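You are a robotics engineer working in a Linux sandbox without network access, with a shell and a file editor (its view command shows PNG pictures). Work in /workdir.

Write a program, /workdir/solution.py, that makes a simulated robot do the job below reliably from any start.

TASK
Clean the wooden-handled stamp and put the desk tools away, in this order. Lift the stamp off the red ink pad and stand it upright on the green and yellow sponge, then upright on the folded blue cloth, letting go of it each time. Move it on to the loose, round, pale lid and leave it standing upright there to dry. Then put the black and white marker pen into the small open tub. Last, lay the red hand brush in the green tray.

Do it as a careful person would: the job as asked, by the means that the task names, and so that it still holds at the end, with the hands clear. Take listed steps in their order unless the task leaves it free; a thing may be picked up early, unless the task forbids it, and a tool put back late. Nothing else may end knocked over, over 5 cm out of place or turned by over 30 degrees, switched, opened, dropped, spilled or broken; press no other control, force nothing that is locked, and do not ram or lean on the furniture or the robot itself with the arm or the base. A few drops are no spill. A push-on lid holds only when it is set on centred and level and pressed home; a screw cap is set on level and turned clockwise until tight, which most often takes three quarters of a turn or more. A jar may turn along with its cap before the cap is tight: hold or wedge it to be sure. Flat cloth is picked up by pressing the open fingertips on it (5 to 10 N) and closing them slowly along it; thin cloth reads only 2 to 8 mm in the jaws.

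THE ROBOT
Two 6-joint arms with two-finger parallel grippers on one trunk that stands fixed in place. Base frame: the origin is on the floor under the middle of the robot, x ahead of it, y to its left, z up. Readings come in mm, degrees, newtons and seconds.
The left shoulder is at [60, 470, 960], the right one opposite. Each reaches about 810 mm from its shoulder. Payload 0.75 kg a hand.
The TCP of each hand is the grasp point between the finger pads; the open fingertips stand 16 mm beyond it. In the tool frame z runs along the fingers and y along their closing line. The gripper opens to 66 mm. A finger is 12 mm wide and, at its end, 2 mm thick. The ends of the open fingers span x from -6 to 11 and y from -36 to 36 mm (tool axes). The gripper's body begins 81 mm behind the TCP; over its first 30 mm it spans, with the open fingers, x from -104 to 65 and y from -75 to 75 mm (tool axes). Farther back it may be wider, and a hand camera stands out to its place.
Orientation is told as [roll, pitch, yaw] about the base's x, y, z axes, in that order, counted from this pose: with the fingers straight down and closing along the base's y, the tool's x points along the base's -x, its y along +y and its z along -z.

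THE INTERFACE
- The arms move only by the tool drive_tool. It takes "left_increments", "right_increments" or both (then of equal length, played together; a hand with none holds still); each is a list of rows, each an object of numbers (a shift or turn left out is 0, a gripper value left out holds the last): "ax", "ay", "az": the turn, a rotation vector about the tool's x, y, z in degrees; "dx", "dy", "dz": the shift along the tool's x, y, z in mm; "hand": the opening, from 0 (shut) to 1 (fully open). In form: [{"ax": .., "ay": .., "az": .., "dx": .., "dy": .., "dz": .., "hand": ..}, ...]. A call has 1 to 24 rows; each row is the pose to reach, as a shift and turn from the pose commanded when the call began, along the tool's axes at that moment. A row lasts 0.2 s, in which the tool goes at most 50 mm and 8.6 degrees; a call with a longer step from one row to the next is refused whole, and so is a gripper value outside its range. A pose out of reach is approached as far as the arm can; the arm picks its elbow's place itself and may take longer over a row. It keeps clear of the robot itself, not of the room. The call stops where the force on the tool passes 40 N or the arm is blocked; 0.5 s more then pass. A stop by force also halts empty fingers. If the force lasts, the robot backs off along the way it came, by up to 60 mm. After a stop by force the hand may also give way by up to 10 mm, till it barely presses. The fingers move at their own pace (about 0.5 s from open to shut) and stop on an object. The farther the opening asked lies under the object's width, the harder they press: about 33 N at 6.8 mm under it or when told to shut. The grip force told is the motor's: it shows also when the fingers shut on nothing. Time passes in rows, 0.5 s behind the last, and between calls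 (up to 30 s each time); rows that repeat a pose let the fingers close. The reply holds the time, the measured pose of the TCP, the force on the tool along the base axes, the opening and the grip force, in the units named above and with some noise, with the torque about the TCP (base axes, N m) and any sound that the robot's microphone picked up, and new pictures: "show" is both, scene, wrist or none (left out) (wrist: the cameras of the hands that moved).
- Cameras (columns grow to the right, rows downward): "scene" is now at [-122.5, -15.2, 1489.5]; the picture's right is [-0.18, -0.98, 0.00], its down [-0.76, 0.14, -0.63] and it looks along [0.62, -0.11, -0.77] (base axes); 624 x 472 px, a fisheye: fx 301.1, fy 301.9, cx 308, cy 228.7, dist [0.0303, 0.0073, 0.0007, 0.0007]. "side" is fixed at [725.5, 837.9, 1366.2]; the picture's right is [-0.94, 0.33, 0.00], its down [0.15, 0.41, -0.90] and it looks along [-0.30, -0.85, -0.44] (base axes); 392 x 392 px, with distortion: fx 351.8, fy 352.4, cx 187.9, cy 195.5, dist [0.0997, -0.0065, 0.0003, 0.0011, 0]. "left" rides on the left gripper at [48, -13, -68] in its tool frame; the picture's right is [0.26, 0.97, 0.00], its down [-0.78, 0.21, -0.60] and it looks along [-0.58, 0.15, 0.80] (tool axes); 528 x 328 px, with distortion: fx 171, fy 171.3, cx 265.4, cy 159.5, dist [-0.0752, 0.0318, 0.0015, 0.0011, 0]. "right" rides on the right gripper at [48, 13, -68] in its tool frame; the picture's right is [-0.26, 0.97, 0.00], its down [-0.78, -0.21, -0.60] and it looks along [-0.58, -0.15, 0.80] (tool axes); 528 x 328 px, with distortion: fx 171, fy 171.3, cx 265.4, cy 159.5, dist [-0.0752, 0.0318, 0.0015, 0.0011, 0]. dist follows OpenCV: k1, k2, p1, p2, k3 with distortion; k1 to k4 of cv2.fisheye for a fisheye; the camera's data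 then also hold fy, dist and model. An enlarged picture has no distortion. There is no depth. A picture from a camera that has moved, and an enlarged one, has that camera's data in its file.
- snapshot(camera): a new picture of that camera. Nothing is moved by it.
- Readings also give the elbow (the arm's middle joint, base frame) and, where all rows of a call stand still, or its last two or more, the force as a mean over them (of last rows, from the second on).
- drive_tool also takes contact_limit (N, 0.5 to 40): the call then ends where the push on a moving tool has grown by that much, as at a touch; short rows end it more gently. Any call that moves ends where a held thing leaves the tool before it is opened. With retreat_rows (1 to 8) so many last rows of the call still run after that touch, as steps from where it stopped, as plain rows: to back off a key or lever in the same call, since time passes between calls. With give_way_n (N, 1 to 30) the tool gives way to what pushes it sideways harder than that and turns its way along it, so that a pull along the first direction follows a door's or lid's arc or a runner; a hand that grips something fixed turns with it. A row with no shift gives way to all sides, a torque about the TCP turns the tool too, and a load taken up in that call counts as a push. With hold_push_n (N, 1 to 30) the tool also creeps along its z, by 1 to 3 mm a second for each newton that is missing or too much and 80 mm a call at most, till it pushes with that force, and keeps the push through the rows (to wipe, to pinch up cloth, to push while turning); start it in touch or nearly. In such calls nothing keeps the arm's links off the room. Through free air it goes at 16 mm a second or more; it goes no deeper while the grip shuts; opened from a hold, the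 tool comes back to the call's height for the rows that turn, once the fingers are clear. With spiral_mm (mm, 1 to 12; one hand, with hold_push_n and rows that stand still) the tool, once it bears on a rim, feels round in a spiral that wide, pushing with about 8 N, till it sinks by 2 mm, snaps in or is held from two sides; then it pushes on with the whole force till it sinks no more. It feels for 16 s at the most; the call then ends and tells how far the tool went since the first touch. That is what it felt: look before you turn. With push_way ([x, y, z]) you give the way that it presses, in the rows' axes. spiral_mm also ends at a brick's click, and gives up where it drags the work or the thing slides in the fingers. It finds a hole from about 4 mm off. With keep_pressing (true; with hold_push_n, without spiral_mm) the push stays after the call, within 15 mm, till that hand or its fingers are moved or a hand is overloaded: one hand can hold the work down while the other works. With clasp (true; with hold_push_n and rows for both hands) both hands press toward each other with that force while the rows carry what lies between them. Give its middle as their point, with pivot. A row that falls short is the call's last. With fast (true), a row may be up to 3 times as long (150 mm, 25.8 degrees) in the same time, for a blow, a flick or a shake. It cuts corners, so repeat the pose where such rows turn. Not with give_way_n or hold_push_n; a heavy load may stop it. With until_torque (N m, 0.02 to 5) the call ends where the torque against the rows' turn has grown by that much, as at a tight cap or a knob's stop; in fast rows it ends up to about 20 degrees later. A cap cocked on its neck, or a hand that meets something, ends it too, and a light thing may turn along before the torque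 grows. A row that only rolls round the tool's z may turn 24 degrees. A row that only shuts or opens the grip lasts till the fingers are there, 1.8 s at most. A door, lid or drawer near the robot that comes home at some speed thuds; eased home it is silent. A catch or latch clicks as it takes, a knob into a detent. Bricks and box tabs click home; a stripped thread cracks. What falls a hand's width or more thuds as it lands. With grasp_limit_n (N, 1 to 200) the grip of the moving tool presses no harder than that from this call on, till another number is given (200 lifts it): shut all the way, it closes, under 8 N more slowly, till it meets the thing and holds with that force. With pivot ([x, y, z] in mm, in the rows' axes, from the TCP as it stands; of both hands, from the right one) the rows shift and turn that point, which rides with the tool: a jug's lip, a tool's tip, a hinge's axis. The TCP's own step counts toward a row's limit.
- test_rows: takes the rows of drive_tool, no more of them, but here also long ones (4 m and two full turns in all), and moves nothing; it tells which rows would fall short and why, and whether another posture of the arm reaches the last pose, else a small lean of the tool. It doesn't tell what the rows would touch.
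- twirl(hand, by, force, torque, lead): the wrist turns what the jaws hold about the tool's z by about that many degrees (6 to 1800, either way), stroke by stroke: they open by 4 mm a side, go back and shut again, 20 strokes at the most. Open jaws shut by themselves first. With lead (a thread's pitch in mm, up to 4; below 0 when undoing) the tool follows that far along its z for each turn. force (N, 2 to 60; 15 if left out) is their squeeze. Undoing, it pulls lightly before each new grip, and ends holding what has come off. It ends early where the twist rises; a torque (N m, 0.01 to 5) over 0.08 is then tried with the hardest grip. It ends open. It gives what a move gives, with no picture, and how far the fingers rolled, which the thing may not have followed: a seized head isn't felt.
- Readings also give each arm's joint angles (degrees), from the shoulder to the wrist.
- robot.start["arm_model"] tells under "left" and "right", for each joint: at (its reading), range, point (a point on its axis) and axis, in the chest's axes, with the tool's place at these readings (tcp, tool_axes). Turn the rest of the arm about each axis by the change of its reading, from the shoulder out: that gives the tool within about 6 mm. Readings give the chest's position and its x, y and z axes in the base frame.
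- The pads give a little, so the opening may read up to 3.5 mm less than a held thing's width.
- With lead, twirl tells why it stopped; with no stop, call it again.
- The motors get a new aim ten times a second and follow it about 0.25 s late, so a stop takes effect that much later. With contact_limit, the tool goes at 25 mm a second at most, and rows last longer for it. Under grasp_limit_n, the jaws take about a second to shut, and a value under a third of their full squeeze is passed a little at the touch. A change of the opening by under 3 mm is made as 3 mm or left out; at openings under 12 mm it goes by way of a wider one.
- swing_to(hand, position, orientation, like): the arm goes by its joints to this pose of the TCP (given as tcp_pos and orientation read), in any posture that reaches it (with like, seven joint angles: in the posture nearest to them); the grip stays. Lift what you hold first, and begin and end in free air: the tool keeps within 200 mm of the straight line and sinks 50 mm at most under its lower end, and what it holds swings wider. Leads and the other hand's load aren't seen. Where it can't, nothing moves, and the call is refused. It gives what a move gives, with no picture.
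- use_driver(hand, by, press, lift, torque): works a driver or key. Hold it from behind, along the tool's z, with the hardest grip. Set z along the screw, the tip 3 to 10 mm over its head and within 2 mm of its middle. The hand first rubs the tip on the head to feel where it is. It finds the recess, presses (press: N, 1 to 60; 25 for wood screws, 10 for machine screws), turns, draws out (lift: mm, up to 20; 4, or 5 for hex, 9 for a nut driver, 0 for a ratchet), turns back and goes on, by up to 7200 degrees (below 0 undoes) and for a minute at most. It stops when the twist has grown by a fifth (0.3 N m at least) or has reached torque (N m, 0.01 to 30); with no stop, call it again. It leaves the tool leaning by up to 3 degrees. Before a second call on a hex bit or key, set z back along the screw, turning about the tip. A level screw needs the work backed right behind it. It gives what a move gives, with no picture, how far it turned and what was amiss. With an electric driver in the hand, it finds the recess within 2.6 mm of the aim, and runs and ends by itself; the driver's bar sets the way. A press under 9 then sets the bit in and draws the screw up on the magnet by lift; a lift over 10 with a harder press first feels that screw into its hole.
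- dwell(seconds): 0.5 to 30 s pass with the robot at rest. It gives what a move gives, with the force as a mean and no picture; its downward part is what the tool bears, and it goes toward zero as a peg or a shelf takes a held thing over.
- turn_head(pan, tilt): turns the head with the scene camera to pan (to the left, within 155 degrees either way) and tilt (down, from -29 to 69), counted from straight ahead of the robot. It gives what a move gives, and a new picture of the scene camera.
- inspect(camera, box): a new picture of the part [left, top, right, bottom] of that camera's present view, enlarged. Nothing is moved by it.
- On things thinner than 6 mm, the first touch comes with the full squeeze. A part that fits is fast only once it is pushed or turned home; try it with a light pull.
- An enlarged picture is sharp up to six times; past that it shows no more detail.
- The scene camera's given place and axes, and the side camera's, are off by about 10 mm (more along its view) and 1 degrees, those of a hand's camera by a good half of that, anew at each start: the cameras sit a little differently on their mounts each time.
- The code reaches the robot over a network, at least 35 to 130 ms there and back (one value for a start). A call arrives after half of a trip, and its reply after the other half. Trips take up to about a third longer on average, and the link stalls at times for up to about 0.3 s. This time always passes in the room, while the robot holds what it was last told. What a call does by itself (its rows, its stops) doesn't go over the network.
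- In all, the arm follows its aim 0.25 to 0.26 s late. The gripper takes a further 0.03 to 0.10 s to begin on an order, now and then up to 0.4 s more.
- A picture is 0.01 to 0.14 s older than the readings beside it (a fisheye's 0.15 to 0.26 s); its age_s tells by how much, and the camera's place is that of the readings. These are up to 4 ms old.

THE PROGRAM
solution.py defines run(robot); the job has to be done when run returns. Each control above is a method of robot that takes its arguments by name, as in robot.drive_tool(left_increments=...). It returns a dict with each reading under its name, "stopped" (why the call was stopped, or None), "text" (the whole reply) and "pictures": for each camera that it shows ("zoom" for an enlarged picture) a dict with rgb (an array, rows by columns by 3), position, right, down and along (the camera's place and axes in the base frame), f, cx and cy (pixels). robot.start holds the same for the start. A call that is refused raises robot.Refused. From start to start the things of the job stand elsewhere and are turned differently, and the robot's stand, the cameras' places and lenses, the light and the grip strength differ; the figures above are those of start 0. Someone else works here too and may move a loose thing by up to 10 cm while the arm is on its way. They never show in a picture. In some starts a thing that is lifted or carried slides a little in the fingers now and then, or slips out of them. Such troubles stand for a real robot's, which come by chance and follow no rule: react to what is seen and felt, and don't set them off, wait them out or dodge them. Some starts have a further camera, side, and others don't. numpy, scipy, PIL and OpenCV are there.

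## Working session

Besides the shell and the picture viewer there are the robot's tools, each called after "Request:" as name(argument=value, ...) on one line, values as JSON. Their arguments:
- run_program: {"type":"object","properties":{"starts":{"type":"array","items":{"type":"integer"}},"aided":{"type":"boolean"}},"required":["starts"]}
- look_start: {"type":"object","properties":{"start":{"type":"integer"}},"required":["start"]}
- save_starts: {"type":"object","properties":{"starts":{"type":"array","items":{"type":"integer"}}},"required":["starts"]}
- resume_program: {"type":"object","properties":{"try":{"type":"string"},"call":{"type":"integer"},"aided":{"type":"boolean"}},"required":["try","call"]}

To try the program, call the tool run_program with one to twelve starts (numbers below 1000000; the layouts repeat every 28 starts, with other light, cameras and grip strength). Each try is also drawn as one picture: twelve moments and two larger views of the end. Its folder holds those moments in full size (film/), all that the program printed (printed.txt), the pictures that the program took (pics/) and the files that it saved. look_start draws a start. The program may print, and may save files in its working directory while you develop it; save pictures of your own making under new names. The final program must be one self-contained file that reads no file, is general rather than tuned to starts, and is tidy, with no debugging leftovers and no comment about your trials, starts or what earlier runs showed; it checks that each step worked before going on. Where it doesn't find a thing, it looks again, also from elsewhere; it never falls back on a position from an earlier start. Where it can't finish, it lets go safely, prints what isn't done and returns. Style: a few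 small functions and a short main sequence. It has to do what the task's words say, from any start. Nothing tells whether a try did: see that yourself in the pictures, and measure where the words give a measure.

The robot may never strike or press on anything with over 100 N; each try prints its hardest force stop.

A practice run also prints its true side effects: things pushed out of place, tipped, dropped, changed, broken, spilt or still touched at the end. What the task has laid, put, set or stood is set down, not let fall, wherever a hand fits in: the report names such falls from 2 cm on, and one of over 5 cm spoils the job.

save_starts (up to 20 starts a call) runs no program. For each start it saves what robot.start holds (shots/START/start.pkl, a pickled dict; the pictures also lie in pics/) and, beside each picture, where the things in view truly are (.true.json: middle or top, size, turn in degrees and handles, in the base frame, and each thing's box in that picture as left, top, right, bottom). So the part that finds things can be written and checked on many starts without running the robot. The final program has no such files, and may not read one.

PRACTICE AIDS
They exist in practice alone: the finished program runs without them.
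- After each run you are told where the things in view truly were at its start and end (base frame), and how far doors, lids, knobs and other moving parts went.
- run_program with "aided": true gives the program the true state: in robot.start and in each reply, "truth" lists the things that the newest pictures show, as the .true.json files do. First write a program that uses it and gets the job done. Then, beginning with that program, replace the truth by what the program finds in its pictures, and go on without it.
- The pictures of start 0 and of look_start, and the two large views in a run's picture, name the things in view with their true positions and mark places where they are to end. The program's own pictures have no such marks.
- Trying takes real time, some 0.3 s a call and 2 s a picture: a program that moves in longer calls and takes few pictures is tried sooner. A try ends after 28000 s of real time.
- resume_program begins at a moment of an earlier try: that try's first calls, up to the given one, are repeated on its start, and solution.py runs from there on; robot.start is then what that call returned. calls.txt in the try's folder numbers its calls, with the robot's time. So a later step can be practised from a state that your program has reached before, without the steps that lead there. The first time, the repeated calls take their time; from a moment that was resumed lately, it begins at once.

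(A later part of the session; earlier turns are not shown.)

View /workdir/m.png

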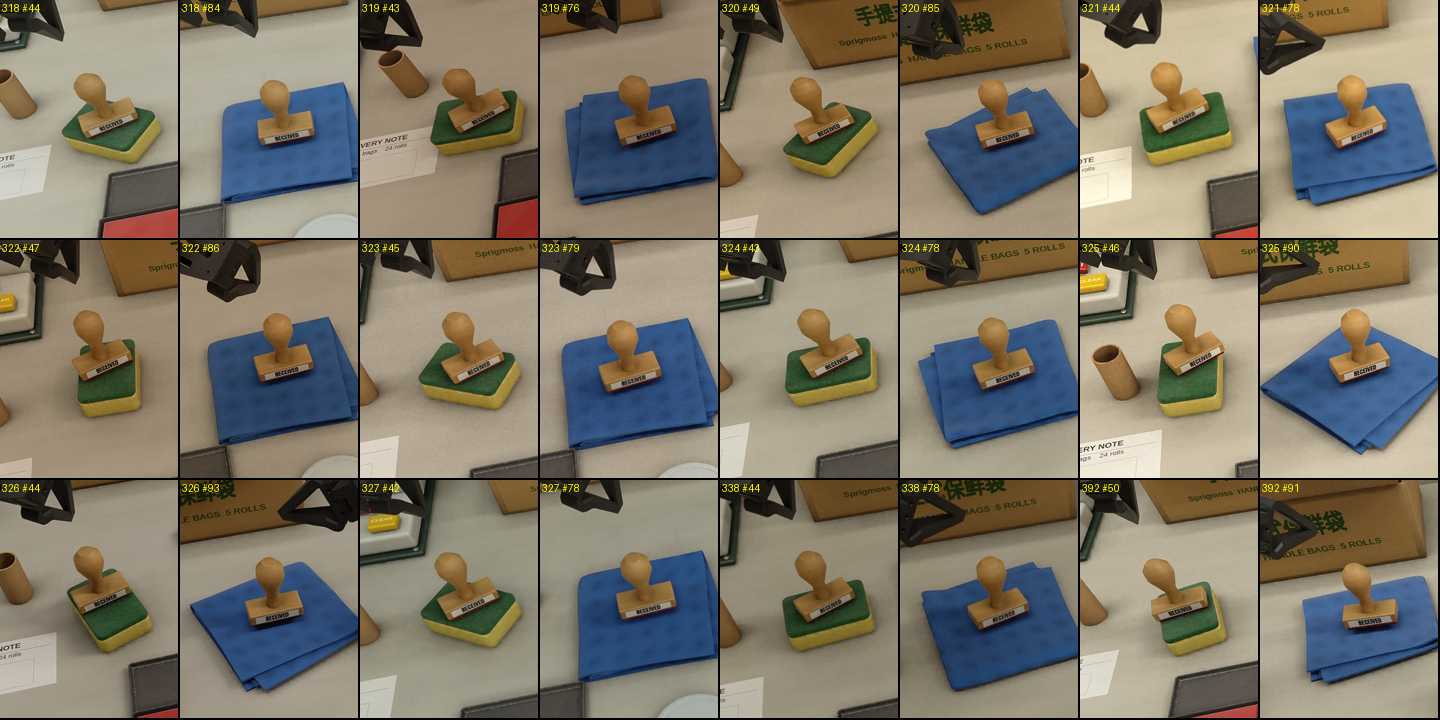

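View /workdir/runs/048_start326/film.png

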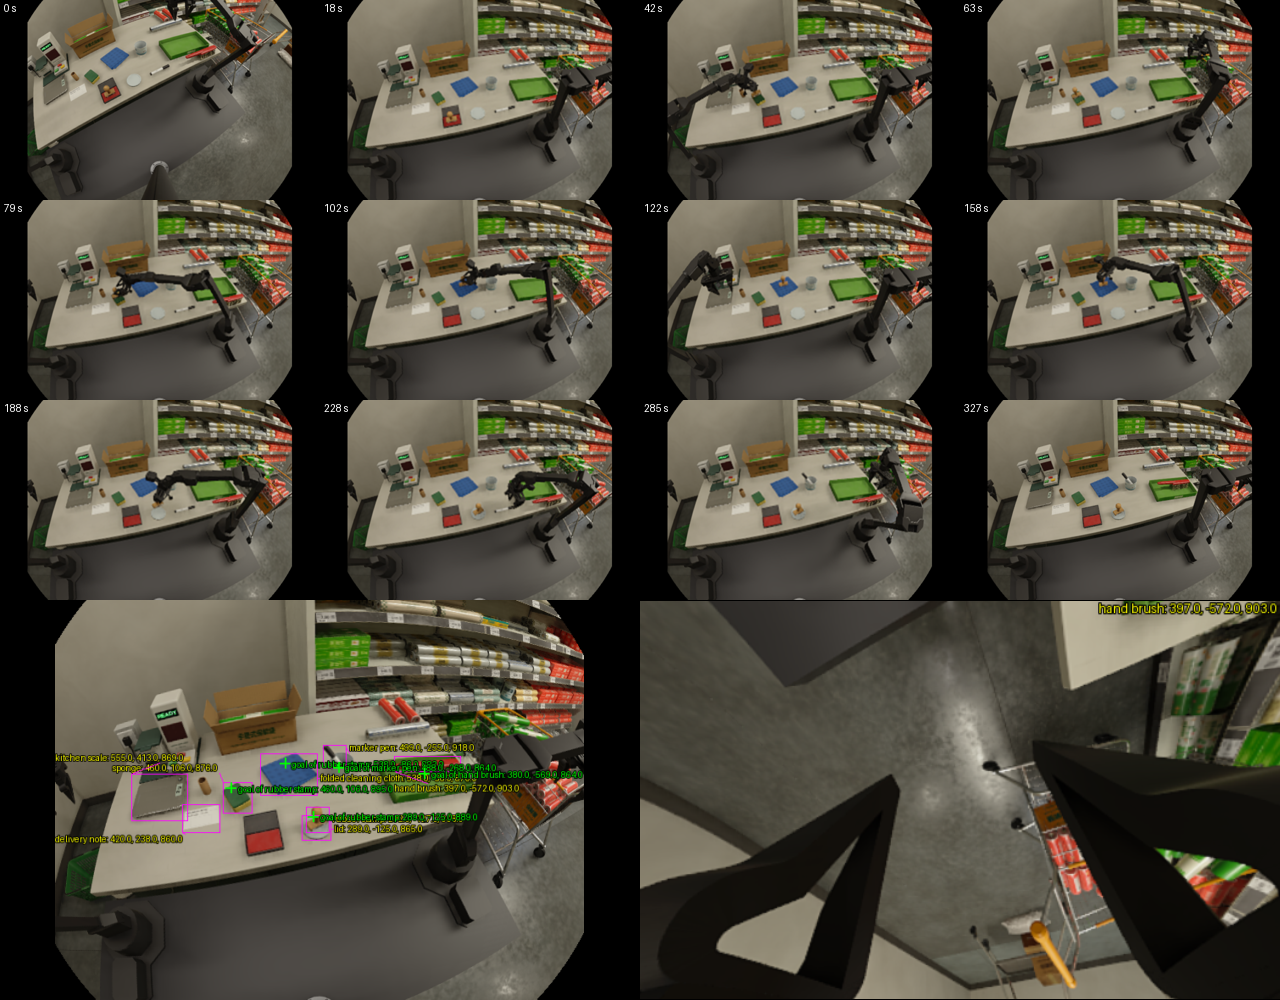

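```bash
cd /workdir && cmp solution.py dev/final_v11.py && echo same && wc -l solution.py && grep -n -i -E "open\(|truth|debug|pickle|imwrite|\.save|start [0-9]|trial" solution.py; sed -n 1,420p solution.py
```

```text
same
829 solution.py
"""Clean the stamp on the sponge and the cloth, stand it on the lid, and put the pen and the brush away.

Things are found by fitting their outlines to colour masks. The scene camera surveys the desk, lines
a held thing up with its place and checks the outcome; the hand cameras guide the grasps.
Lengths are in mm, angles in degrees, places in the base frame.
"""
from collections import namedtuple
from itertools import dropwhile, product

import cv2
import numpy as np
from scipy.spatial.transform import Rotation

DESK = 860.0
UP = np.array([0.0, 0.0, 1.0])
FINGERS_DOWN = np.diag([-1.0, 1.0, -1.0])
Pose = namedtuple("Pose", "p R")


class Mishap(Exception):
    """A step did not work out, but may be tried again."""


# ---------------------------------------------------------------- geometry

def turn(x=0.0, y=0.0, z=0.0):
    return Rotation.from_rotvec([x, y, z], degrees=True).as_matrix()


def bearing(v):
    return np.degrees(np.arctan2(v[1], v[0]))


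def slant(v):
    """The angle between a direction and straight up."""
    return np.degrees(np.arctan2(np.hypot(v[0], v[1]), v[2]))


def wrap(angle):
    return (angle + 180) % 360 - 180


def facing(heading, tilt=0.0):
    """Tool axes with the fingers swung from straight down toward a heading."""
    return turn(z=heading) @ turn(y=-tilt) @ FINGERS_DOWN


def heading_of(tool):
    return bearing(tool.R[:, 1]) - 90


def placed(points, pose):
    return np.asarray(points) @ pose.R.T + pose.p


def relative(pose, frame):
    return Pose((pose.p - frame.p) @ frame.R, frame.R.T @ pose.R)


def shifted(pose, by):
    return Pose(pose.p + by, pose.R)


def at_height(pose, height):
    return Pose(np.r_[pose.p[:2], height], pose.R)


def apart(a, b):
    """The level distance between two poses."""
    return np.hypot(*(a.p - b.p)[:2])


def is_upright(pose):
    return abs(pose.R[2, 2]) > 0.8


# ---------------------------------------------------------------- shapes

def lathe(*profile):
    """Points of a round upright part, from (height, radius) pairs."""
    a = np.radians(np.arange(7.5, 360, 15))
    return np.vstack([np.c_[r * np.cos(a), r * np.sin(a), np.full(len(a), z)] for z, r in profile])


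def rod(*profile):
    """Points of a round part that lies along x, from (x, radius) pairs."""
    return lathe(*profile)[:, ::-1] + [0, 0, 9]


def slab(length, width, low, high, corner=1.0):
    """Points of a box with rounded upright edges."""
    ring = lathe((low, corner), (high, corner))
    return ring + np.sign(ring) * [length / 2 - corner, width / 2 - corner, 0]


def bar(*sections):
    """Points of a part along x with blunt corners, from (x, half width, low, high) sections."""
    return np.array([(x, side * w * k, z) for x, w, low, high in sections for side in (-1, 1)
                     for k, z in ((0.7, low), (1, low + 3), (1, high - 3), (0.7, high))])


# A shape is a list of coloured convex parts over its origin; a part without colour only hides edges.
# hidden_by names the colours that may cover it, band is the step of the search, yaws are the turns to try.
Shape = namedtuple("Shape", "parts hidden_by band yaws")
SHAPES = {
    "core": Shape([("wood", lathe((0, 15.5), (62, 15.5))), (None, lathe((56, 17), (64, 17)))], ["dark"], 4, [0]),
    "stamp": Shape([("wood", slab(60, 28, 4, 18, 2)), (None, slab(54, 27, -2, 12)), ("wood", lathe((18, 7.5), (37, 6.6))),
                    ("wood", lathe((37, 6.6), (56, 15), (62, 15.6), (71, 14), (78, 7.5)))], ["dark"], 4, range(0, 360, 15)),
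    "pen": Shape([("pale", rod((-59, 7.3), (19, 7.3)) + 1.5 * UP), ("sooty", rod((19, 9), (66, 9))), ("sooty", rod((-66, 8), (-59, 8)))],
                 ["red"], 5, range(0, 360, 8)),
    "brush": Shape([("red", bar((-130, 13, 50, 58), (-60, 18, 50, 65), (22, 16, 50, 68))),
                    ("red", bar((0, 11, 57, 72), (130, 12, 62, 78), (142, 6, 64, 77)))], ["dark"], 8, range(0, 360, 6)),
    "sponge": Shape([("moss", slab(90, 60, 29, 32, 9))], ["dark", "wood"], 10, range(0, 180, 12)),
    "cloth": Shape([("blue", slab(146, 146, 4, 20, 10))], ["dark", "wood"], 15, range(0, 90, 10)),
    "tub": Shape([("pale", lathe((2, 36), (67, 41)))], ["dark", "red"], 7, [0]),
    "lid": Shape([("pale", lathe((6, 45), (9, 45)))], ["dark", "wood"], 6, [0]),
    "tray": Shape([("green", slab(331, 171, 0, 40))], ["dark", "red", "wood"], 18, range(0, 180, 6)),
}
LOOKALIKES = {"lid": "tub", "stamp": "core"}  # the tub's mouth, and the brown core of a roll of labels
UPRIGHT = Pose(np.zeros(3), np.eye(3))
FALLEN = {"stamp": [Pose(20 * UP, turn(x=95))], "brush": [Pose(18 * UP, turn(x=90)), Pose(18 * UP, turn(x=-90))]}
# A fallen stamp shows its label and its sole, so only its handle counts.
LYING = {**SHAPES, "stamp": Shape([*SHAPES["stamp"].parts[:1:-1], (None, slab(62, 32, 0, 21))], ["dark"], 4, range(0, 360, 15))}
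# In the hand's shade the pen's barrel has the colour of the desk.
HELD = {**SHAPES, "pen": Shape([(None, SHAPES["pen"].parts[0][1]), *SHAPES["pen"].parts[1:]], [], 4, [0])}
# What shows of the pen when it leans on the tub's rim, over the tub's origin.
LEANING = Pose(np.array([24.0, 0.0, 52.0]), turn(y=-47) @ turn(z=180))
PEN_IN_TUB = Shape([*((colour, placed(points, LEANING)) for colour, points in HELD["pen"].parts), (None, lathe((0, 41), (67, 43)))],
                   [], 4, range(0, 360, 6))
FINGERTIP = np.array([(x * width, y, z) for z, width, ys in ((16, 4.5, (33.5, 34.7)), (-4, 8.9, (34.3, 45))) for x in (-1, 1) for y in ys])
FINGERTIPS = Shape([("dark", FINGERTIP), ("dark", FINGERTIP * [1, -1, 1])], [], 2.5, [0])


def middle_of(shape):
    return np.vstack([points for _, points in shape.parts]).mean(0)


# ---------------------------------------------------------------- seeing

OTHER, HIDDEN, OWN = range(3)
VOTES = np.array([[-1, -0.7, -1], [0, 0, 0], [1, 0.3, -0.3]])  # by what lies inside and outside an outline


def colours(rgb):
    """Masks of the things' colours, judged against the colour of the desk top."""
    log = np.log(cv2.GaussianBlur(rgb.astype(np.float32), (0, 0), 0.9) + 4)
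    tone = np.dstack([log[..., 0] - log[..., 1], log[..., 2] - log[..., 1], log[..., 1]])
    tint = np.maximum(abs(tone[..., 0] - 0.05) / 0.17, abs(tone[..., 1] + 0.15) / 0.25)
    grey = tone[tint <= max(1, tint.min())]
    desk = np.median(grey[grey[:, 2] > np.percentile(grey[:, 2], 92) - 0.45], axis=0)
    r, b, light = np.moveaxis(tone - desk, 2, 0)
    dark = (light < -1.0) & (abs(r) < 0.3) & (b > -0.4) | (light + np.maximum(r, b) < -1.8) & (r > 0)
    masks = {"wood": (r > 0.1) & (r < 0.62) & (b < -0.22) & (b > -0.35 - 2.6 * r) & ~dark,
             "red": (r > 0.45) & (b > -0.45) | (r > 0.8),
             "moss": (r < -0.22) & (b < 0.1) & (b > 1.2 * r - 0.1) & ~dark,
             "green": (r < -0.18) & (b < 1.2 * r - 0.1),
             "blue": (r < -0.22) & (b > 0.22),
             "pale": (b - r > 0.055 - 0.1 * np.clip(light, 0, 0.3)) & (b < 0.28) & (b > -0.08) & (r < 0.01) & ~dark,
             "sooty": cv2.morphologyEx(np.uint8((light < -0.75) & (abs(r) < 0.3) & (b > -0.25)), cv2.MORPH_CLOSE, np.ones((5, 5))),
             "dark": dark}
    return {name: cv2.morphologyEx(mask.astype(np.uint8), cv2.MORPH_OPEN, np.ones((3, 3))) for name, mask in masks.items()}


class View:
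    """An undistorted picture with its camera and its colour masks."""

    def __init__(self, picture):
        self.eye, self.f, along = picture["position"], picture["f"], picture["along"]
        self.K = np.array([self.f * picture["right"] + picture["cx"] * along, self.f * picture["down"] + picture["cy"] * along, along])
        self.masks = colours(picture["rgb"])

    def project(self, points):
        h = (points - self.eye) @ self.K.T
        return h[..., :2] / np.maximum(h[..., 2:], 5)

    def scale(self, points):
        """Pixels per mm at these points."""
        return self.f / np.maximum((points - self.eye) @ self.K[2], 40)

    def spots(self, colour, height):
        """Where the pixels of a colour lie if they are at this height."""
        pixels = 4 * np.argwhere(self.masks[colour][::4, ::4])[:, ::-1]
        rays = np.c_[pixels, np.ones(len(pixels))] @ np.linalg.inv(self.K).T
        return self.eye + rays * (height - self.eye[2]) / np.minimum(rays[:, 2:], -0.02)

    def blank(self, shape, pose):
        """Take a known thing out of its colour's mask."""
        colour, points = shape.parts[0]
        cv2.fillConvexPoly(self.masks[colour], cv2.convexHull(self.project(placed(points, pose)).astype(np.int32)), 0)

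    def widen(self, colour, beside):
        """Give a colour the grey seam in which it blends with another."""
        self.masks[colour] |= cv2.dilate(self.masks[colour], np.ones((3, 3))) & cv2.dilate(self.masks[beside], np.ones((9, 9)))

    def share(self, shape, pose):
        """How much of a shape's outline lies within the picture."""
        pixels = self.project(self.outline(shape, pose, 100)[0])
        return ((pixels > 0) & (pixels < self.masks["dark"].shape[::-1])).all(1).mean()

    def spill(self, shape, pose):
        """How much of a shape's surroundings has the shape's own colour."""
        points, normals, _ = self.outline(shape, pose, 100)
        return read(self.masks[shape.parts[0][0]][None], 0, self.project(points) + 8 * normals * self.scale(points)[:, None]).mean()

    def evidence(self, shape):
        """For each part of a shape, whether a pixel has its colour, may hide it, or is something else."""
        cover = sum((self.masks[colour] for colour in shape.hidden_by), 0 * self.masks["dark"])
        hidden = cv2.dilate(cover, np.ones((7, 7))) > 0
        layers = np.array([np.where(self.masks.get(colour, 0), OWN, hidden) for colour, _ in shape.parts], np.uint8)
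        layers[:, [0, -1]] = layers[:, :, [0, -1]] = HIDDEN
        return layers

    def outline(self, shape, pose, count):
        """Points along a shape's silhouette, their normals in the picture, and the parts they belong to."""
        rims, samples = [], []
        for _, points in shape.parts:
            world = placed(points, pose)
            rim = world[cv2.convexHull(self.project(world).astype(np.float32), returnPoints=False)[:, 0]]
            edges = self.project(np.roll(rim, -1, axis=0)) - self.project(rim)
            lengths = np.linalg.norm(edges, axis=1) + 1e-9
            rims.append((rim, lengths, edges[:, ::-1] * [1, -1] / lengths[:, None]))
        spacing = sum(lengths.sum() for _, lengths, _ in rims) / count
        for part, (rim, lengths, normals) in enumerate(rims):
            if shape.parts[part][0]:
                at = np.interp(np.arange(0, lengths.sum(), spacing), np.r_[0, lengths.cumsum()], range(len(rim) + 1))
                i = at.astype(int) % len(rim)
                samples.append(np.c_[rim[i] + (at % 1)[:, None] * (np.roll(rim, -1, axis=0) - rim)[i], normals[i], 0 * i + part])
        samples = np.vstack(samples)
        for rim, _, normals in rims:
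            outside = self.project(samples[:, :3]) @ normals.T - (self.project(rim) * normals).sum(1)
            samples = samples[outside.max(1) > -0.1]
        return samples[:, :3], samples[:, 3:5], samples[:, 5].astype(int)


def read(layers, parts, pixels):
    columns, rows = np.moveaxis(np.rint(pixels).astype(int), -1, 0)
    return layers[parts, np.clip(rows, 0, layers.shape[1] - 1), np.clip(columns, 0, layers.shape[2] - 1)]


def votes(view, layers, outline, band, shifts):
    """How well an outline, shifted in each of these ways, parts a thing's colour from the rest (1 at best)."""
    points, normals, parts = outline
    pixels, across = view.project(points + shifts[:, None]), normals * band * view.scale(points)[:, None]
    return VOTES[read(layers, parts, pixels - across), read(layers, parts, pixels + across)].sum(1) / (len(points) + 5)


def refine(view, layers, shape, pose, leeway):
    """Pull a shape's outline on to the colour edges near it; returns the score and the pose."""
    middle, x, leeway = middle_of(shape), np.zeros(6), np.array(leeway, float)

    def moved(by):
        rotation = turn(*by[3:] * leeway[3:]) @ pose.R
        return Pose(pose.p + by[:3] * leeway[:3] + (pose.R - rotation) @ middle, rotation)

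    for reach in np.geomspace(2 * shape.band, 2.5, 10):
        points, normals, parts = view.outline(shape, moved(x), 300)
        own, scale, steps = (points - moved(x).p) @ moved(x).R, view.scale(points), np.linspace(-reach, reach, 41)
        lines = read(layers, parts, view.project(points) + steps[:, None, None] * scale[:, None] * normals)
        edges = np.where((lines[:-1] == OWN) & (lines[1:] == OTHER), steps[:-1, None] + reach / 40, 1e3)
        gaps = edges[abs(edges).argmin(0), range(len(points))]
        nudged = np.array([view.project(placed(own, moved(x + 0.01 * unit))) for unit in np.eye(6)])
        slopes = ((nudged - view.project(points)) * normals).sum(2) / scale / 0.01
        weights = 2 * np.maximum(1 - (gaps / reach) ** 2, 0) ** 2 / reach ** 2
        x += np.linalg.solve(slopes * weights @ slopes.T + np.eye(6), slopes @ (weights * gaps) - x)
    return votes(view, layers, view.outline(shape, moved(x), 300), shape.band / 2 + 0.5, np.zeros((1, 3)))[0], moved(x)


def best(findings):
    return max(findings, key=lambda finding: finding[0], default=(0.0, None))


def fit(view, shape, guesses, reach, leeway):
    """The score and pose of a shape's best fit within reach (level, upright) of any of the guesses.

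    leeway tells how far it may then still be off, along and about the base axes."""
    steps = [np.arange(-(span // shape.band), span // shape.band + 1) * shape.band for span in (reach[0], *reach)]
    layers, shifts, rough = view.evidence(shape), np.array(list(product(*steps))), []
    for guess in guesses:
        scores = votes(view, layers, view.outline(shape, guess, 100), shape.band, shifts)
        rough.append((scores.max(), shifted(guess, shifts[scores.argmax()])))
    rough.sort(key=lambda finding: -finding[0])
    return best(refine(view, layers, shape, pose, leeway) for _, pose in rough[:5])


def leeway_of(pose, level, upright, lean):
    return (level, level, upright, lean, lean, 10) if is_upright(pose) else (level, level, upright, 12, 12, 10)


def search(view, name, point, radius, upright=0.1, lean=0.01):
    """Fit a thing wherever its colour shows around a point of the level that it rests on, however it lies."""
    findings = []
    for posture in [UPRIGHT, *FALLEN.get(name, [])]:
        shape = SHAPES[name] if posture is UPRIGHT else LYING[name]
        middle = placed(middle_of(shape), posture)
        spots = view.spots(shape.parts[0][0], point[2] + middle[2]) - point
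        cells, counts = np.unique(np.round(spots[np.hypot(*spots.T[:2]) < radius] / 80) * [80, 80, 0], axis=0, return_counts=True)
        guesses = [Pose(point + cell + posture.p - turn(z=yaw) @ middle * [1, 1, 0], turn(z=yaw) @ posture.R)
                   for cell in cells[counts > 5] for yaw in shape.yaws]
        score, pose = fit(view, shape, guesses, (44, 0), leeway_of(posture, 20, upright, lean))
        if pose and posture is not UPRIGHT:  # less likely, and easily read into the edge of a bigger thing
            score -= max(0.1, view.spill(SHAPES[name], pose))
        findings.append((score, pose))
        if findings[0][0] > 0.5:
            break
    return best(findings)


# ---------------------------------------------------------------- moving

class Arm:
    """One arm. It moves on arcs about its shoulder and makes up for its friction by moving again."""

    REACH = 580  # from the shoulder to the wrist, which lies 200 behind the TCP

    def __init__(self, robot, side, sign, resting_azimuth):
        self.robot, self.side, self.sign, self.reading = robot, side, sign, robot.start
        self.shoulder = np.array([60.0, 470.0 * sign, 960.0])
        self.rest = self.from_polar([resting_azimuth, 255, 200, 0, 0, 0])
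        self.mount = (0.22, np.zeros(3))  # score and size of the hand camera's shift on its mount
        self.taken_at = None  # the tool's pose where it took up what it holds

    @property
    def pose(self):
        angles = self.reading[self.side + "_orientation"]
        return Pose(np.array(self.reading[self.side + "_tcp_pos"]), Rotation.from_euler("xyz", angles, degrees=True).as_matrix() @ FINGERS_DOWN)

    @property
    def gap(self):
        return self.reading[self.side + "_finger_gap"]

    def azimuth(self, point):
        return bearing(point - self.shoulder)

    def stretch(self, pose):
        return np.linalg.norm(pose.p - 200 * pose.R[:, 2] - self.shoulder)

    def pointing(self, point, tilt):
        """Tool axes that face away from the shoulder; askew at tilts where the wrist could come straight and lock."""
        return facing(self.azimuth(point) - 18 * self.sign * (tilt > 45), tilt)

    def to_polar(self, pose):
        """Azimuth, radius and height from the shoulder, then the tool's lean and roll as the arm sees them."""
        offset, axes = pose.p - self.shoulder, turn(z=-self.azimuth(pose.p)) @ pose.R @ FINGERS_DOWN
        lean = Rotation.align_vectors([axes[:, 2]], [UP])[0]
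        return np.r_[bearing(offset), np.hypot(*offset[:2]), offset[2], lean.as_rotvec(degrees=True)[:2], bearing(lean.inv().apply(axes[:, 0]))]

    def from_polar(self, q):
        return Pose(self.shoulder + turn(z=q[0]) @ [q[1], 0, q[2]], turn(z=q[0]) @ turn(q[3], q[4]) @ turn(z=q[5]) @ FINGERS_DOWN)

    def within_reach(self, pose, drop=0):
        """The pose, leant outward about a point so far below the TCP if the arm is too short for it."""
        axis = np.cross(turn(z=self.azimuth(pose.p))[:, 0], UP)
        leans = [turn(*angle * axis) for angle in range(40)]
        leant = [Pose(pose.p + drop * (lean[:, 2] - UP), lean @ pose.R) for lean in leans]
        return next((option for option in leant if self.stretch(option) < self.REACH), leant[-1])

    def drive(self, rows, **options):
        self.reading = self.robot.drive_tool(**{self.side + "_increments": rows}, **options)
        return self.reading["stopped"]

    def move(self, goal, step=30, **options):
        """Go to a pose; returns why the arm stopped early, if it did."""
        origin = self.pose
        start, end = self.to_polar(origin), self.to_polar(self.within_reach(goal))
        probe = [self.from_polar(q) for q in np.linspace(start, end, 11)]
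        hops = [relative(b, a) for a, b in zip(probe, probe[1:])]
        count = 10 * max(max(np.linalg.norm(hop.p) / step, np.degrees(Rotation.from_matrix(hop.R).magnitude()) / 6) for hop in hops)
        path = [self.from_polar(q) for q in [*np.linspace(start, end, int(count) + 2)[1:], end]]
        while path:
            hops = [relative(pose, origin) for pose in path[:24]]
            rows = [[*hop.p, *Rotation.from_matrix(hop.R).as_rotvec(degrees=True)] for hop in hops]
            stopped = self.drive([dict(zip(("dx", "dy", "dz", "ax", "ay", "az"), map(float, row))) for row in rows], **options)
            if stopped:
                return stopped
            origin, path = path[:24][-1], path[24:]

    def go(self, goal, tolerance=40, step=30):
        """Move through free air until the tool is near enough to a pose."""
        for _ in range(4):
            stopped = self.move(goal, step)
            if stopped:
                raise Mishap(stopped)
            if np.linalg.norm(self.pose.p - goal.p) < tolerance:
                break
        if np.linalg.norm(self.pose.p - goal.p) > 40:
            raise Mishap("the arm did not get to its goal")

    def rise(self, height):
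        """Lift the tool, drawing it in where the elbow would come too straight."""
        for _ in range(3):
            if self.pose.p[2] < height - 15:
                goal = at_height(self.pose, height)
                excess = max(self.stretch(goal) - max(self.stretch(self.pose), 550), 0)
                self.move(shifted(goal, turn(z=self.azimuth(goal.p)) @ [-excess, 0, 0]))

    def park(self):
        if np.linalg.norm(self.pose.p - self.rest.p) > 60:
            self.rise(1070)
            self.move(self.rest, step=45)

    def touch_down(self):
        """Creep straight down till something bears the tool."""
        for _ in range(6):
            before = self.pose.p[2]
            self.drive([{}] * 12, hold_push_n=4, push_way=(-self.pose.R[2]).tolist())
            if before - self.pose.p[2] < 3:
                break

    def grip(self, opening):
        self.drive([{"hand": opening / 66}] * 2)

    def look(self):
        """A view from the hand camera, whose true place is worked out from the open fingertips."""
        view = View(self.robot.inspect(camera=self.side, box=[100, 0, 428, 328])["pictures"]["zoom"])
        score, tips = fit(view, FINGERTIPS, [self.pose], (16, 18), (10, 10, 18, 1, 1, 1))
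        self.mount = best([self.mount, (score, -relative(tips, self.pose).p)])
        view.eye = view.eye + self.pose.R @ self.mount[1]
        return view
```

```bash
cd /workdir && sed -n 420,829p solution.py
```

```text
# ---------------------------------------------------------------- the desk and its things

class Desk:
    """Keeps track of where the things are."""

    TILES = [np.array([470.0, y, DESK]) for y in (230, -150, -530)]

    def __init__(self, robot):
        self.robot, self.places, self.heights, self.tried = robot, {}, {"stamp": DESK + 14}, []
        self.arms = [Arm(robot, "left", 1, 15), Arm(robot, "right", -1, -100)]
        for arm in self.arms:
            arm.look()
        self.camera = robot.turn_head(pan=-15, tilt=50)["pictures"]["scene"]

    def look(self, point, radius):
        """An enlarged view from the fisheye scene camera."""
        camera, offset = self.camera, point - self.camera["position"]
        across = np.array([offset @ camera["right"], offset @ camera["down"]])
        angle = np.arctan2(np.hypot(*across), offset @ camera["along"])
        middle = [camera["cx"], camera["cy"]] + camera["f"] * angle * across / (np.hypot(*across) + 1e-9)
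        half = camera["f"] * np.arctan(radius / np.linalg.norm(offset))
        box = np.clip([middle - half, middle + half], 0, camera["rgb"].shape[1::-1])
        view = View(self.robot.inspect(camera="scene", box=box.astype(int).ravel().tolist())["pictures"]["zoom"])
        view.widen("wood", beside="blue")
        return view

    def park_arms(self):
        for arm in self.arms:
            arm.park()

    def clear_views(self):
        """Views of the whole desk with the arms out of the way."""
        self.park_arms()
        return [(self.look(tile, 330), tile, 380) for tile in self.TILES]

    def ever_wider_views(self, name):
        """Where the thing was, then the whole desk, then from above with each hand."""
        if name in self.places:
            yield [(self.look(self.places[name].p, 230), self.places[name].p, 200)]
        yield self.clear_views()
        for tile in self.TILES:
            arm = self.arms[int(tile[1] < 0)]
            arm.go(Pose(tile + [-130, 0, 260], facing(0)))
            views = [(arm.look(), tile, 380)]
            arm.park()
            yield views

    def spot(self, name, views, sure=0.42):
        """Note a thing's place if these views show it; a poorer match will do where it was before."""
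        lookalike = LOOKALIKES.get(name)
        if lookalike in self.places:
            for view, _, _ in views:
                view.blank(SHAPES[lookalike], self.places[lookalike])
        height = self.heights.get(name, DESK)
        score, pose = best(search(view, name, np.r_[point[:2], height], radius) for view, point, radius in views)
        found = score > sure or score > 0.25 and name in self.places and apart(pose, self.places[name]) < 20
        if found:
            self.places[name] = pose
        return found

    def glance(self, name):
        """A view of a thing that the hand may partly hide; its place is brought up to date if it shows."""
        before = self.places[name]
        view = self.look(before.p + 50 * UP, 230)
        self.spot(name, [(view, before.p, 200)], sure=0.3)
        jump = apart(self.places[name], before)
        room = min((apart(self.places[name], pose) for other, pose in self.places.items() if other != name), default=np.inf)
        if jump > 125 or jump > 20 and room < 60:  # that is something else which looks alike
            self.places[name] = before
        return view

    def survey(self):
        views = self.clear_views()
        for name in SHAPES:
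            self.spot(name, views, sure=0.7 if name == "core" else 0.42)

    def forget(self, name):
        self.places.pop(name, None)
        self.heights[name] = min(self.heights.get(name, DESK), DESK + 14)

    def find(self, name):
        if not any(self.spot(name, views) for views in self.ever_wider_views(name)):
            raise Mishap(f"the {name} is nowhere to be seen")
        return self.places[name]


# ---------------------------------------------------------------- grasps and settings

FLOORS = {"sponge": 32, "cloth": 20, "lid": 9, "tub": 4, "tray": 4}  # over the desk


def stamp_grasps(arm, stamp):
    """By the knob; a fallen stamp so that the hand can stand it up."""
    knob, axis = placed([0, 0, 61], stamp), stamp.R[:, 2]
    if is_upright(stamp):
        return [Pose(knob, arm.pointing(knob, tilt)) for tilt in (30, 40, 50, 60)]
    return [Pose(knob, facing(bearing(axis), max(68 - slant(axis), -28)))]


def pen_grasps(arm, pen):
    """Near either end, with the long part toward the tool's x."""
    return [Pose(placed([43 * end, 0, 16], pen), facing(bearing(end * pen.R[:, 0]))) for end in (-1, 1)]


def brush_grasps(arm, brush):
    """Where it balances; a fallen brush by the root of its handle."""
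    point, tilts = ([-20, 0, 66], (0, 22)) if is_upright(brush) else ([40, 0, 66], (0, 0))
    return [Pose(placed(point, brush), facing(bearing(end * brush.R[:, 0]), tilt)) for end in (-1, 1) for tilt in tilts]


def tool_over(spot, foot, axes):
    """The tool's pose that puts a point of the held thing on a spot."""
    return Pose(spot - axes @ foot, axes)


def tilt_for(axis):
    """The tilt of the fingers that makes an axis of the held thing point up."""
    return np.degrees(np.arctan2(-axis[0], -axis[2]))


def levelling_tilt(held):
    """The tilt of the fingers that levels a long thing."""
    return tilt_for(-np.sign(held.R[0, 0]) * held.R[:, 0]) - 90


def stamp_setting(arm, held, place, heading):
    """On the middle of its place, or a little nearer if that is at the end of the arm's reach."""
    outward = turn(z=arm.azimuth(place.p))[:, 0]
    spot = place.p - outward * np.clip((place.p - arm.shoulder) @ outward - 720, 0, 30)
    return tool_over(spot, held.p, arm.pointing(spot, tilt_for(held.R[:, 2])))


def pen_setting(arm, held, tub, heading):
    """Leaning in the tub."""
    heading, tip = arm.azimuth(tub.p) - 25 * arm.sign, placed([64 * np.sign(held.R[0, 0]), 0, 9], held)
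    if np.linalg.norm(tip) < 84:
        raise Mishap("the pen is held too short for the hand to clear the tub")
    return tool_over(tub.p + turn(z=heading) @ [-16, 0, 16], tip, facing(heading, levelling_tilt(held) + 62))


def brush_setting(arm, held, tray, heading):
    """Along the tray, turned as little as need be, and toward its near side if it is far away."""
    heading += wrap(2 * (bearing(tray.R[:, 0]) - heading)) / 2
    inward = tray.R[:, 1] * np.sign((arm.shoulder - tray.p) @ tray.R[:, 1])
    spot = tray.p + inward * np.clip(np.hypot(*(tray.p - arm.shoulder)[:2]) - 540, 0, 36)
    foot = placed([-6, 0, 0], held) if is_upright(held) else placed([0, 0, 35], held) + [0, 0, 18]
    return tool_over(spot, foot, facing(heading, levelling_tilt(held)))


# How each thing is handled: the ways to grasp and to set it, the distance from which the hand first looks at it, the
# jaws' opening as they come, the lift over its place before it goes down, how far it may seem turned in the hand, the
# swings between the fingers to look for, and how far its height in the hand may be off.
Handling = namedtuple("Handling", "grasps setting distance opening hover slack swings play")
HANDLING = {"stamp": Handling(stamp_grasps, stamp_setting, 135, 66, 45, 0.1, [0], 0.1),
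            "pen": Handling(pen_grasps, pen_setting, 135, 38, 95, 5, [0, -10, 10], 16),
            "brush": Handling(brush_grasps, brush_setting, 150, 66, 70, 2, [0], 0.1)}
CARRY = 1025  # the TCP's height with a thing in the hand


def floor_of(desk, target):
    return at_height(desk.places[target], DESK + FLOORS[target])


def crowding(desk, name, grasp):
    """How far the tall things come into the room that the hand needs for a grasp."""
    tall = [placed([(x, 0, 0) for x in range(-half, half + 1, 10)], desk.places[other])
            for other, half in (("brush", 140), ("stamp", 10), ("tub", 20), ("core", 0)) if other != name and other in desk.places]
    return max([0.0] + [110 - np.hypot(*(points - grasp.p).T[:2]).min() for points in tall])


def choose_grasp(desk, arms, name, thing, target):
    """The arm and the grasp that leave most reach and room at both ends of the way; another if that fails twice."""
    how = HANDLING[name]

    def cost(arm, grasp):
        setting = how.setting(arm, relative(thing, grasp), floor_of(desk, target), heading_of(grasp))
        ends = [(arm.stretch(end), abs(arm.to_polar(end)[5])) for end in (shifted(grasp, 20 * UP), shifted(setting, 30 * UP))]
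        strain = sum(max(stretch - 545, 0) + max(stretch - 575, 0) + 3 * max(roll - 155, 0) + 0.03 * roll for stretch, roll in ends)
        return strain + crowding(desk, name, grasp) + 30 * (1 + grasp.R[2, 2]) + 0.02 * arm.stretch(grasp)

    options = [(cost(arm, grasp) + 70 * (desk.tried.count((name, target, arm, index)) // 2), arm, index)
               for arm in arms for index, grasp in enumerate(how.grasps(arm, thing))]
    return min(options, key=lambda option: option[0])[1:]


# ---------------------------------------------------------------- picking up

def lookout(name, thing, grasp):
    """The tool's pose from which the hand camera sees all of a thing."""
    axes = facing(heading_of(grasp), np.clip(tilt_for(grasp.R[2]), 0, 30))
    return Pose(placed(middle_of(SHAPES[name]), thing) - axes @ [-32, 0, HANDLING[name].distance], axes)


def sight(arm, name, expected, close):
    """A thing's pose by the hand camera, with the slant taken out that the arm's sag adds."""
    view, shape = arm.look(), SHAPES[name] if is_upright(expected) else LYING[name]
    guesses, reach = [Pose(expected.p, turn(z=yaw) @ expected.R) for yaw in (0, -8, 8)], 18 if close else 60
    depth = 2 if name == "brush" else reach / 3  # the brush is too long for the picture to tell its distance
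    score, pose = fit(view, shape, guesses, (reach, depth), leeway_of(expected, 15, depth, 3))
    score /= max(view.share(shape, pose), 0.2)
    allowance = 0.6 * close  # close up, the hand's shade spoils the colours
    if score < 0.55:
        score, pose = best([(score + allowance, pose), search(view, name, np.r_[expected.p[:2], DESK], 170, depth, 3)])
    if score < 0.3 or close and apart(pose, expected) > 35:
        raise Mishap(f"the {name} is not where it was")
    level = turn(z=bearing(pose.R[:, 0])) if is_upright(pose) else pose.R
    pivot = relative(HANDLING[name].grasps(arm, pose)[0], pose).p
    return Pose(pose.p + (pose.R - level) @ pivot, level)


def approach(desk, arm, name, target):
    """Close in on a thing under the hand camera's eye; returns the thing's pose and the grasp."""
    grasps, thing = HANDLING[name].grasps, desk.places[name]
    for _ in range(3):
        choice = choose_grasp(desk, [arm], name, thing, target)[1]
        above, expected = lookout(name, thing, grasps(arm, thing)[choice]), thing
        if apart(arm.pose, above) > 80 or abs(wrap(heading_of(arm.pose) - heading_of(above))) > 30:
            arm.rise(1070)
            arm.go(at_height(above, 1080))
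        arm.go(above)
        thing = sight(arm, name, expected, close=False)
        if apart(thing, expected) < 60 and np.trace(thing.R @ expected.R.T) > 2.8:
            break
    else:
        raise Mishap(f"the {name} can't be made out")
    desk.tried.append((name, target, arm, choice))
    grasp = grasps(arm, thing)[choice]
    arm.go(shifted(grasp, -55 * grasp.R[:, 2]), 6)
    thing = sight(arm, name, thing, close=True)
    return thing, grasps(arm, thing)[choice]


def way_out(desk, pen, skew):
    """The sideways shift that takes the pen out from under the brush's handle."""
    if "brush" not in desk.places:
        return np.zeros(3)
    brush = shifted(desk.places["brush"], skew)
    points = placed([(x, 0, 0) for x in range(-67, 68, 10)], relative(pen, brush))
    side = np.sign(points[:, 1].mean())
    return side * brush.R[:, 1] * max([0.0] + [42 - side * y for x, y, _ in points if abs(x) < 165])


def check_hold(arm, name):
    if not 10 < arm.gap < 45:
        raise Mishap(f"the {name} is not in the hand")


def pick(desk, arm, name, target):
    """Take a thing up; returns its pose in the hand, and how the arm's readings differ from the scene camera's."""
    thing, grasp = approach(desk, arm, name, target)
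    arm.grip(HANDLING[name].opening)
    grasp = at_height(grasp, max(grasp.p[2], DESK + 16))
    arm.go(shifted(grasp, -30 * grasp.R[:, 2]), 3)
    if name == "pen":
        arm.touch_down()
        thing = at_height(thing, arm.pose.p[2] - 16)
        arm.move(shifted(arm.pose, 3 * UP))  # so that the fingertips don't scrape
    else:
        arm.go(shifted(grasp, -12 * grasp.R[:, 2]))
        arm.go(grasp, 6)
        thing = at_height(thing, np.clip(desk.places[name].p[2], thing.p[2] - 3, thing.p[2] + 12))
    arm.grip(0)
    check_hold(arm, name)
    held, arm.taken_at = relative(thing, arm.pose), arm.pose
    skew = (thing.p - desk.places[name].p) * [1, 1, 0] * (apart(thing, desk.places[name]) < 60)
    aside = way_out(desk, thing, skew) if name == "pen" else np.zeros(3)
    if aside.any():
        arm.go(shifted(arm.pose, 22 * UP), 6)
        arm.go(shifted(arm.pose, aside))
    arm.rise(CARRY)
    check_hold(arm, name)
    return held, skew


# ---------------------------------------------------------------- putting down

def reconcile(view, seen, expected):
    """Slide a pose along the line of sight to where it best agrees with the arm, which knows heights best."""
    ray = seen.p - view.eye
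    weighted = ray * [1, 1, 4]
    return shifted(seen, ray * (weighted @ (expected.p - seen.p)) / (weighted @ ray))


def line_up(desk, arm, name, target, held, skew):
    """Bring a held thing over its place, as the scene camera sees both; returns the tool's pose for setting it down."""
    how, heading = HANDLING[name], heading_of(arm.pose)
    for looks in range(6):
        setting = arm.within_reach(how.setting(arm, held, shifted(floor_of(desk, target), skew), heading), drop=60)
        hover = shifted(setting, how.hover * UP)
        if looks and apart(arm.pose, hover) < 6:
            break
        height = max(hover.p[2] + 20, CARRY * (apart(arm.pose, hover) > 40))
        arm.rise(height)
        arm.go(at_height(hover, height))
        arm.go(hover, 5)
        check_hold(arm, name)
        swung = [Pose(arm.pose.p, arm.pose.R @ turn(y=swing)) for swing in how.swings]
        guesses = [Pose(placed(held.p, tool) - offset, tool.R @ held.R) for tool in swung for offset in (skew, 0)]
        view = desk.glance(target)
        score, seen = fit(view, HELD[name], guesses, (48, how.play), (20, 20, how.play, how.slack, how.slack, 5))
        if score > 0.06:
            held = relative(shifted(reconcile(view, seen, guesses[0]), skew), arm.pose)
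    return setting


def put(desk, arm, name, target, held, skew):
    """Set a held thing down on its place; if it comes to bear at the wrong height or the place has moved, aim anew."""
    for _ in range(3):
        setting = line_up(desk, arm, name, target, held, skew)
        aimed_at = desk.places[target]
        arm.go(shifted(setting, 22 * UP), step=10)
        if name == "pen":  # it would turn in the fingers before the touch is felt
            arm.go(setting, 4, step=5)
        else:
            arm.touch_down()
        check_hold(arm, name)
        desk.glance(target)
        if abs(arm.pose.p[2] - setting.p[2]) < 15 and apart(desk.places[target], aimed_at) < 20:
            break
    let_go(arm)
    desk.heights[name], desk.places[name] = DESK + FLOORS[target], floor_of(desk, target)


def let_go(arm):
    arm.grip(min(66, arm.gap + 32))
    arm.taken_at = None
    arm.move(shifted(arm.pose, -55 * arm.pose.R[:, 2] + 35 * UP))
    arm.grip(66)
    arm.rise(1070)


def retreat(arm):
    """After a mishap: put back what is still in the hand, and get out of the way."""
    if arm.taken_at and arm.gap > 5:
        arm.rise(CARRY)
        arm.move(at_height(arm.taken_at, CARRY))
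        arm.touch_down()
    if arm.gap < 60:
        let_go(arm)
    arm.park()


# ---------------------------------------------------------------- the job

def stamp_stands_on(desk, target):
    place, stamp = desk.find(target), desk.find("stamp")
    room = {"sponge": (28, 18), "cloth": (55, 55), "lid": (18, 18)}[target]
    return is_upright(stamp) and all(abs(relative(stamp, place).p[:2]) < room)


def pen_leans_in(desk, target):
    """A black end sticks out of the tub or shows in its mouth, and no pen lies beside it."""
    desk.park_arms()  # they are black, too
    tub = desk.find(target)
    view, guesses = desk.look(tub.p + 40 * UP, 230), [Pose(tub.p, turn(z=yaw)) for yaw in PEN_IN_TUB.yaws]
    score = fit(view, PEN_IN_TUB, guesses, (8, 0), (5, 5, 3, 3, 3, 5))[0]
    in_mouth = np.hypot(*(view.spots("sooty", DESK + 67) - tub.p).T[:2]) < 34
    return (score > 0.3 or in_mouth.sum() > 4) and search(view, "pen", tub.p, 200)[0] < 0.55


def brush_lies_in(desk, target):
    """By its two ends, or by the red in the tray's mouth where the wall hides too much of it."""
    tray = desk.find(target)
    view = desk.look(tray.p, 230)
    if desk.spot("brush", [(view, tray.p, 200)]):
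        ends = placed([(-130, 0, 55), (142, 0, 70)], relative(desk.places["brush"], tray))
        return (abs(ends[:, :2]) < [175, 92]).all()
    red = (view.spots("red", DESK + 40) - tray.p) @ tray.R
    along = red[(abs(red[:, :2]) < [175, 92]).all(1), 0]
    return len(along) > 0 and np.ptp(along) > 230


def is_in_place(desk, name, target):
    try:
        return {"stamp": stamp_stands_on, "pen": pen_leans_in, "brush": brush_lies_in}[name](desk, target)
    except (Mishap, desk.robot.Refused):
        return False


def transfer(desk, name, target):
    """Move a thing to its place, again if need be, until it is seen to be there."""
    for _ in range(6):
        try:
            desk.find(target)
            arm = choose_grasp(desk, desk.arms, name, desk.find(name), target)[0]
            desk.arms[arm is desk.arms[0]].park()
            put(desk, arm, name, target, *pick(desk, arm, name, target))
        except (Mishap, desk.robot.Refused) as mishap:
            print(f"{name} to {target}: {mishap}")
            desk.forget(name)
            for arm in desk.arms:
                retreat(arm)
        if is_in_place(desk, name, target):
            print(f"The {name} is {'on' if name == 'stamp' else 'in'} the {target}.")
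            return True
    return False


STEPS = [("stamp", "sponge"), ("stamp", "cloth"), ("stamp", "lid"), ("pen", "tub"), ("brush", "tray")]


def run(robot):
    desk = Desk(robot)
    desk.survey()
    todo = list(dropwhile(lambda step: transfer(desk, *step), STEPS))
    if not todo:
        todo = [step for step in STEPS[2:] if not (is_in_place(desk, *step) or transfer(desk, *step))]  # these must still hold
    desk.park_arms()
    print("Not done: " + ", ".join(f"{name} to {target}" for name, target in todo) if todo else "Done.")
```

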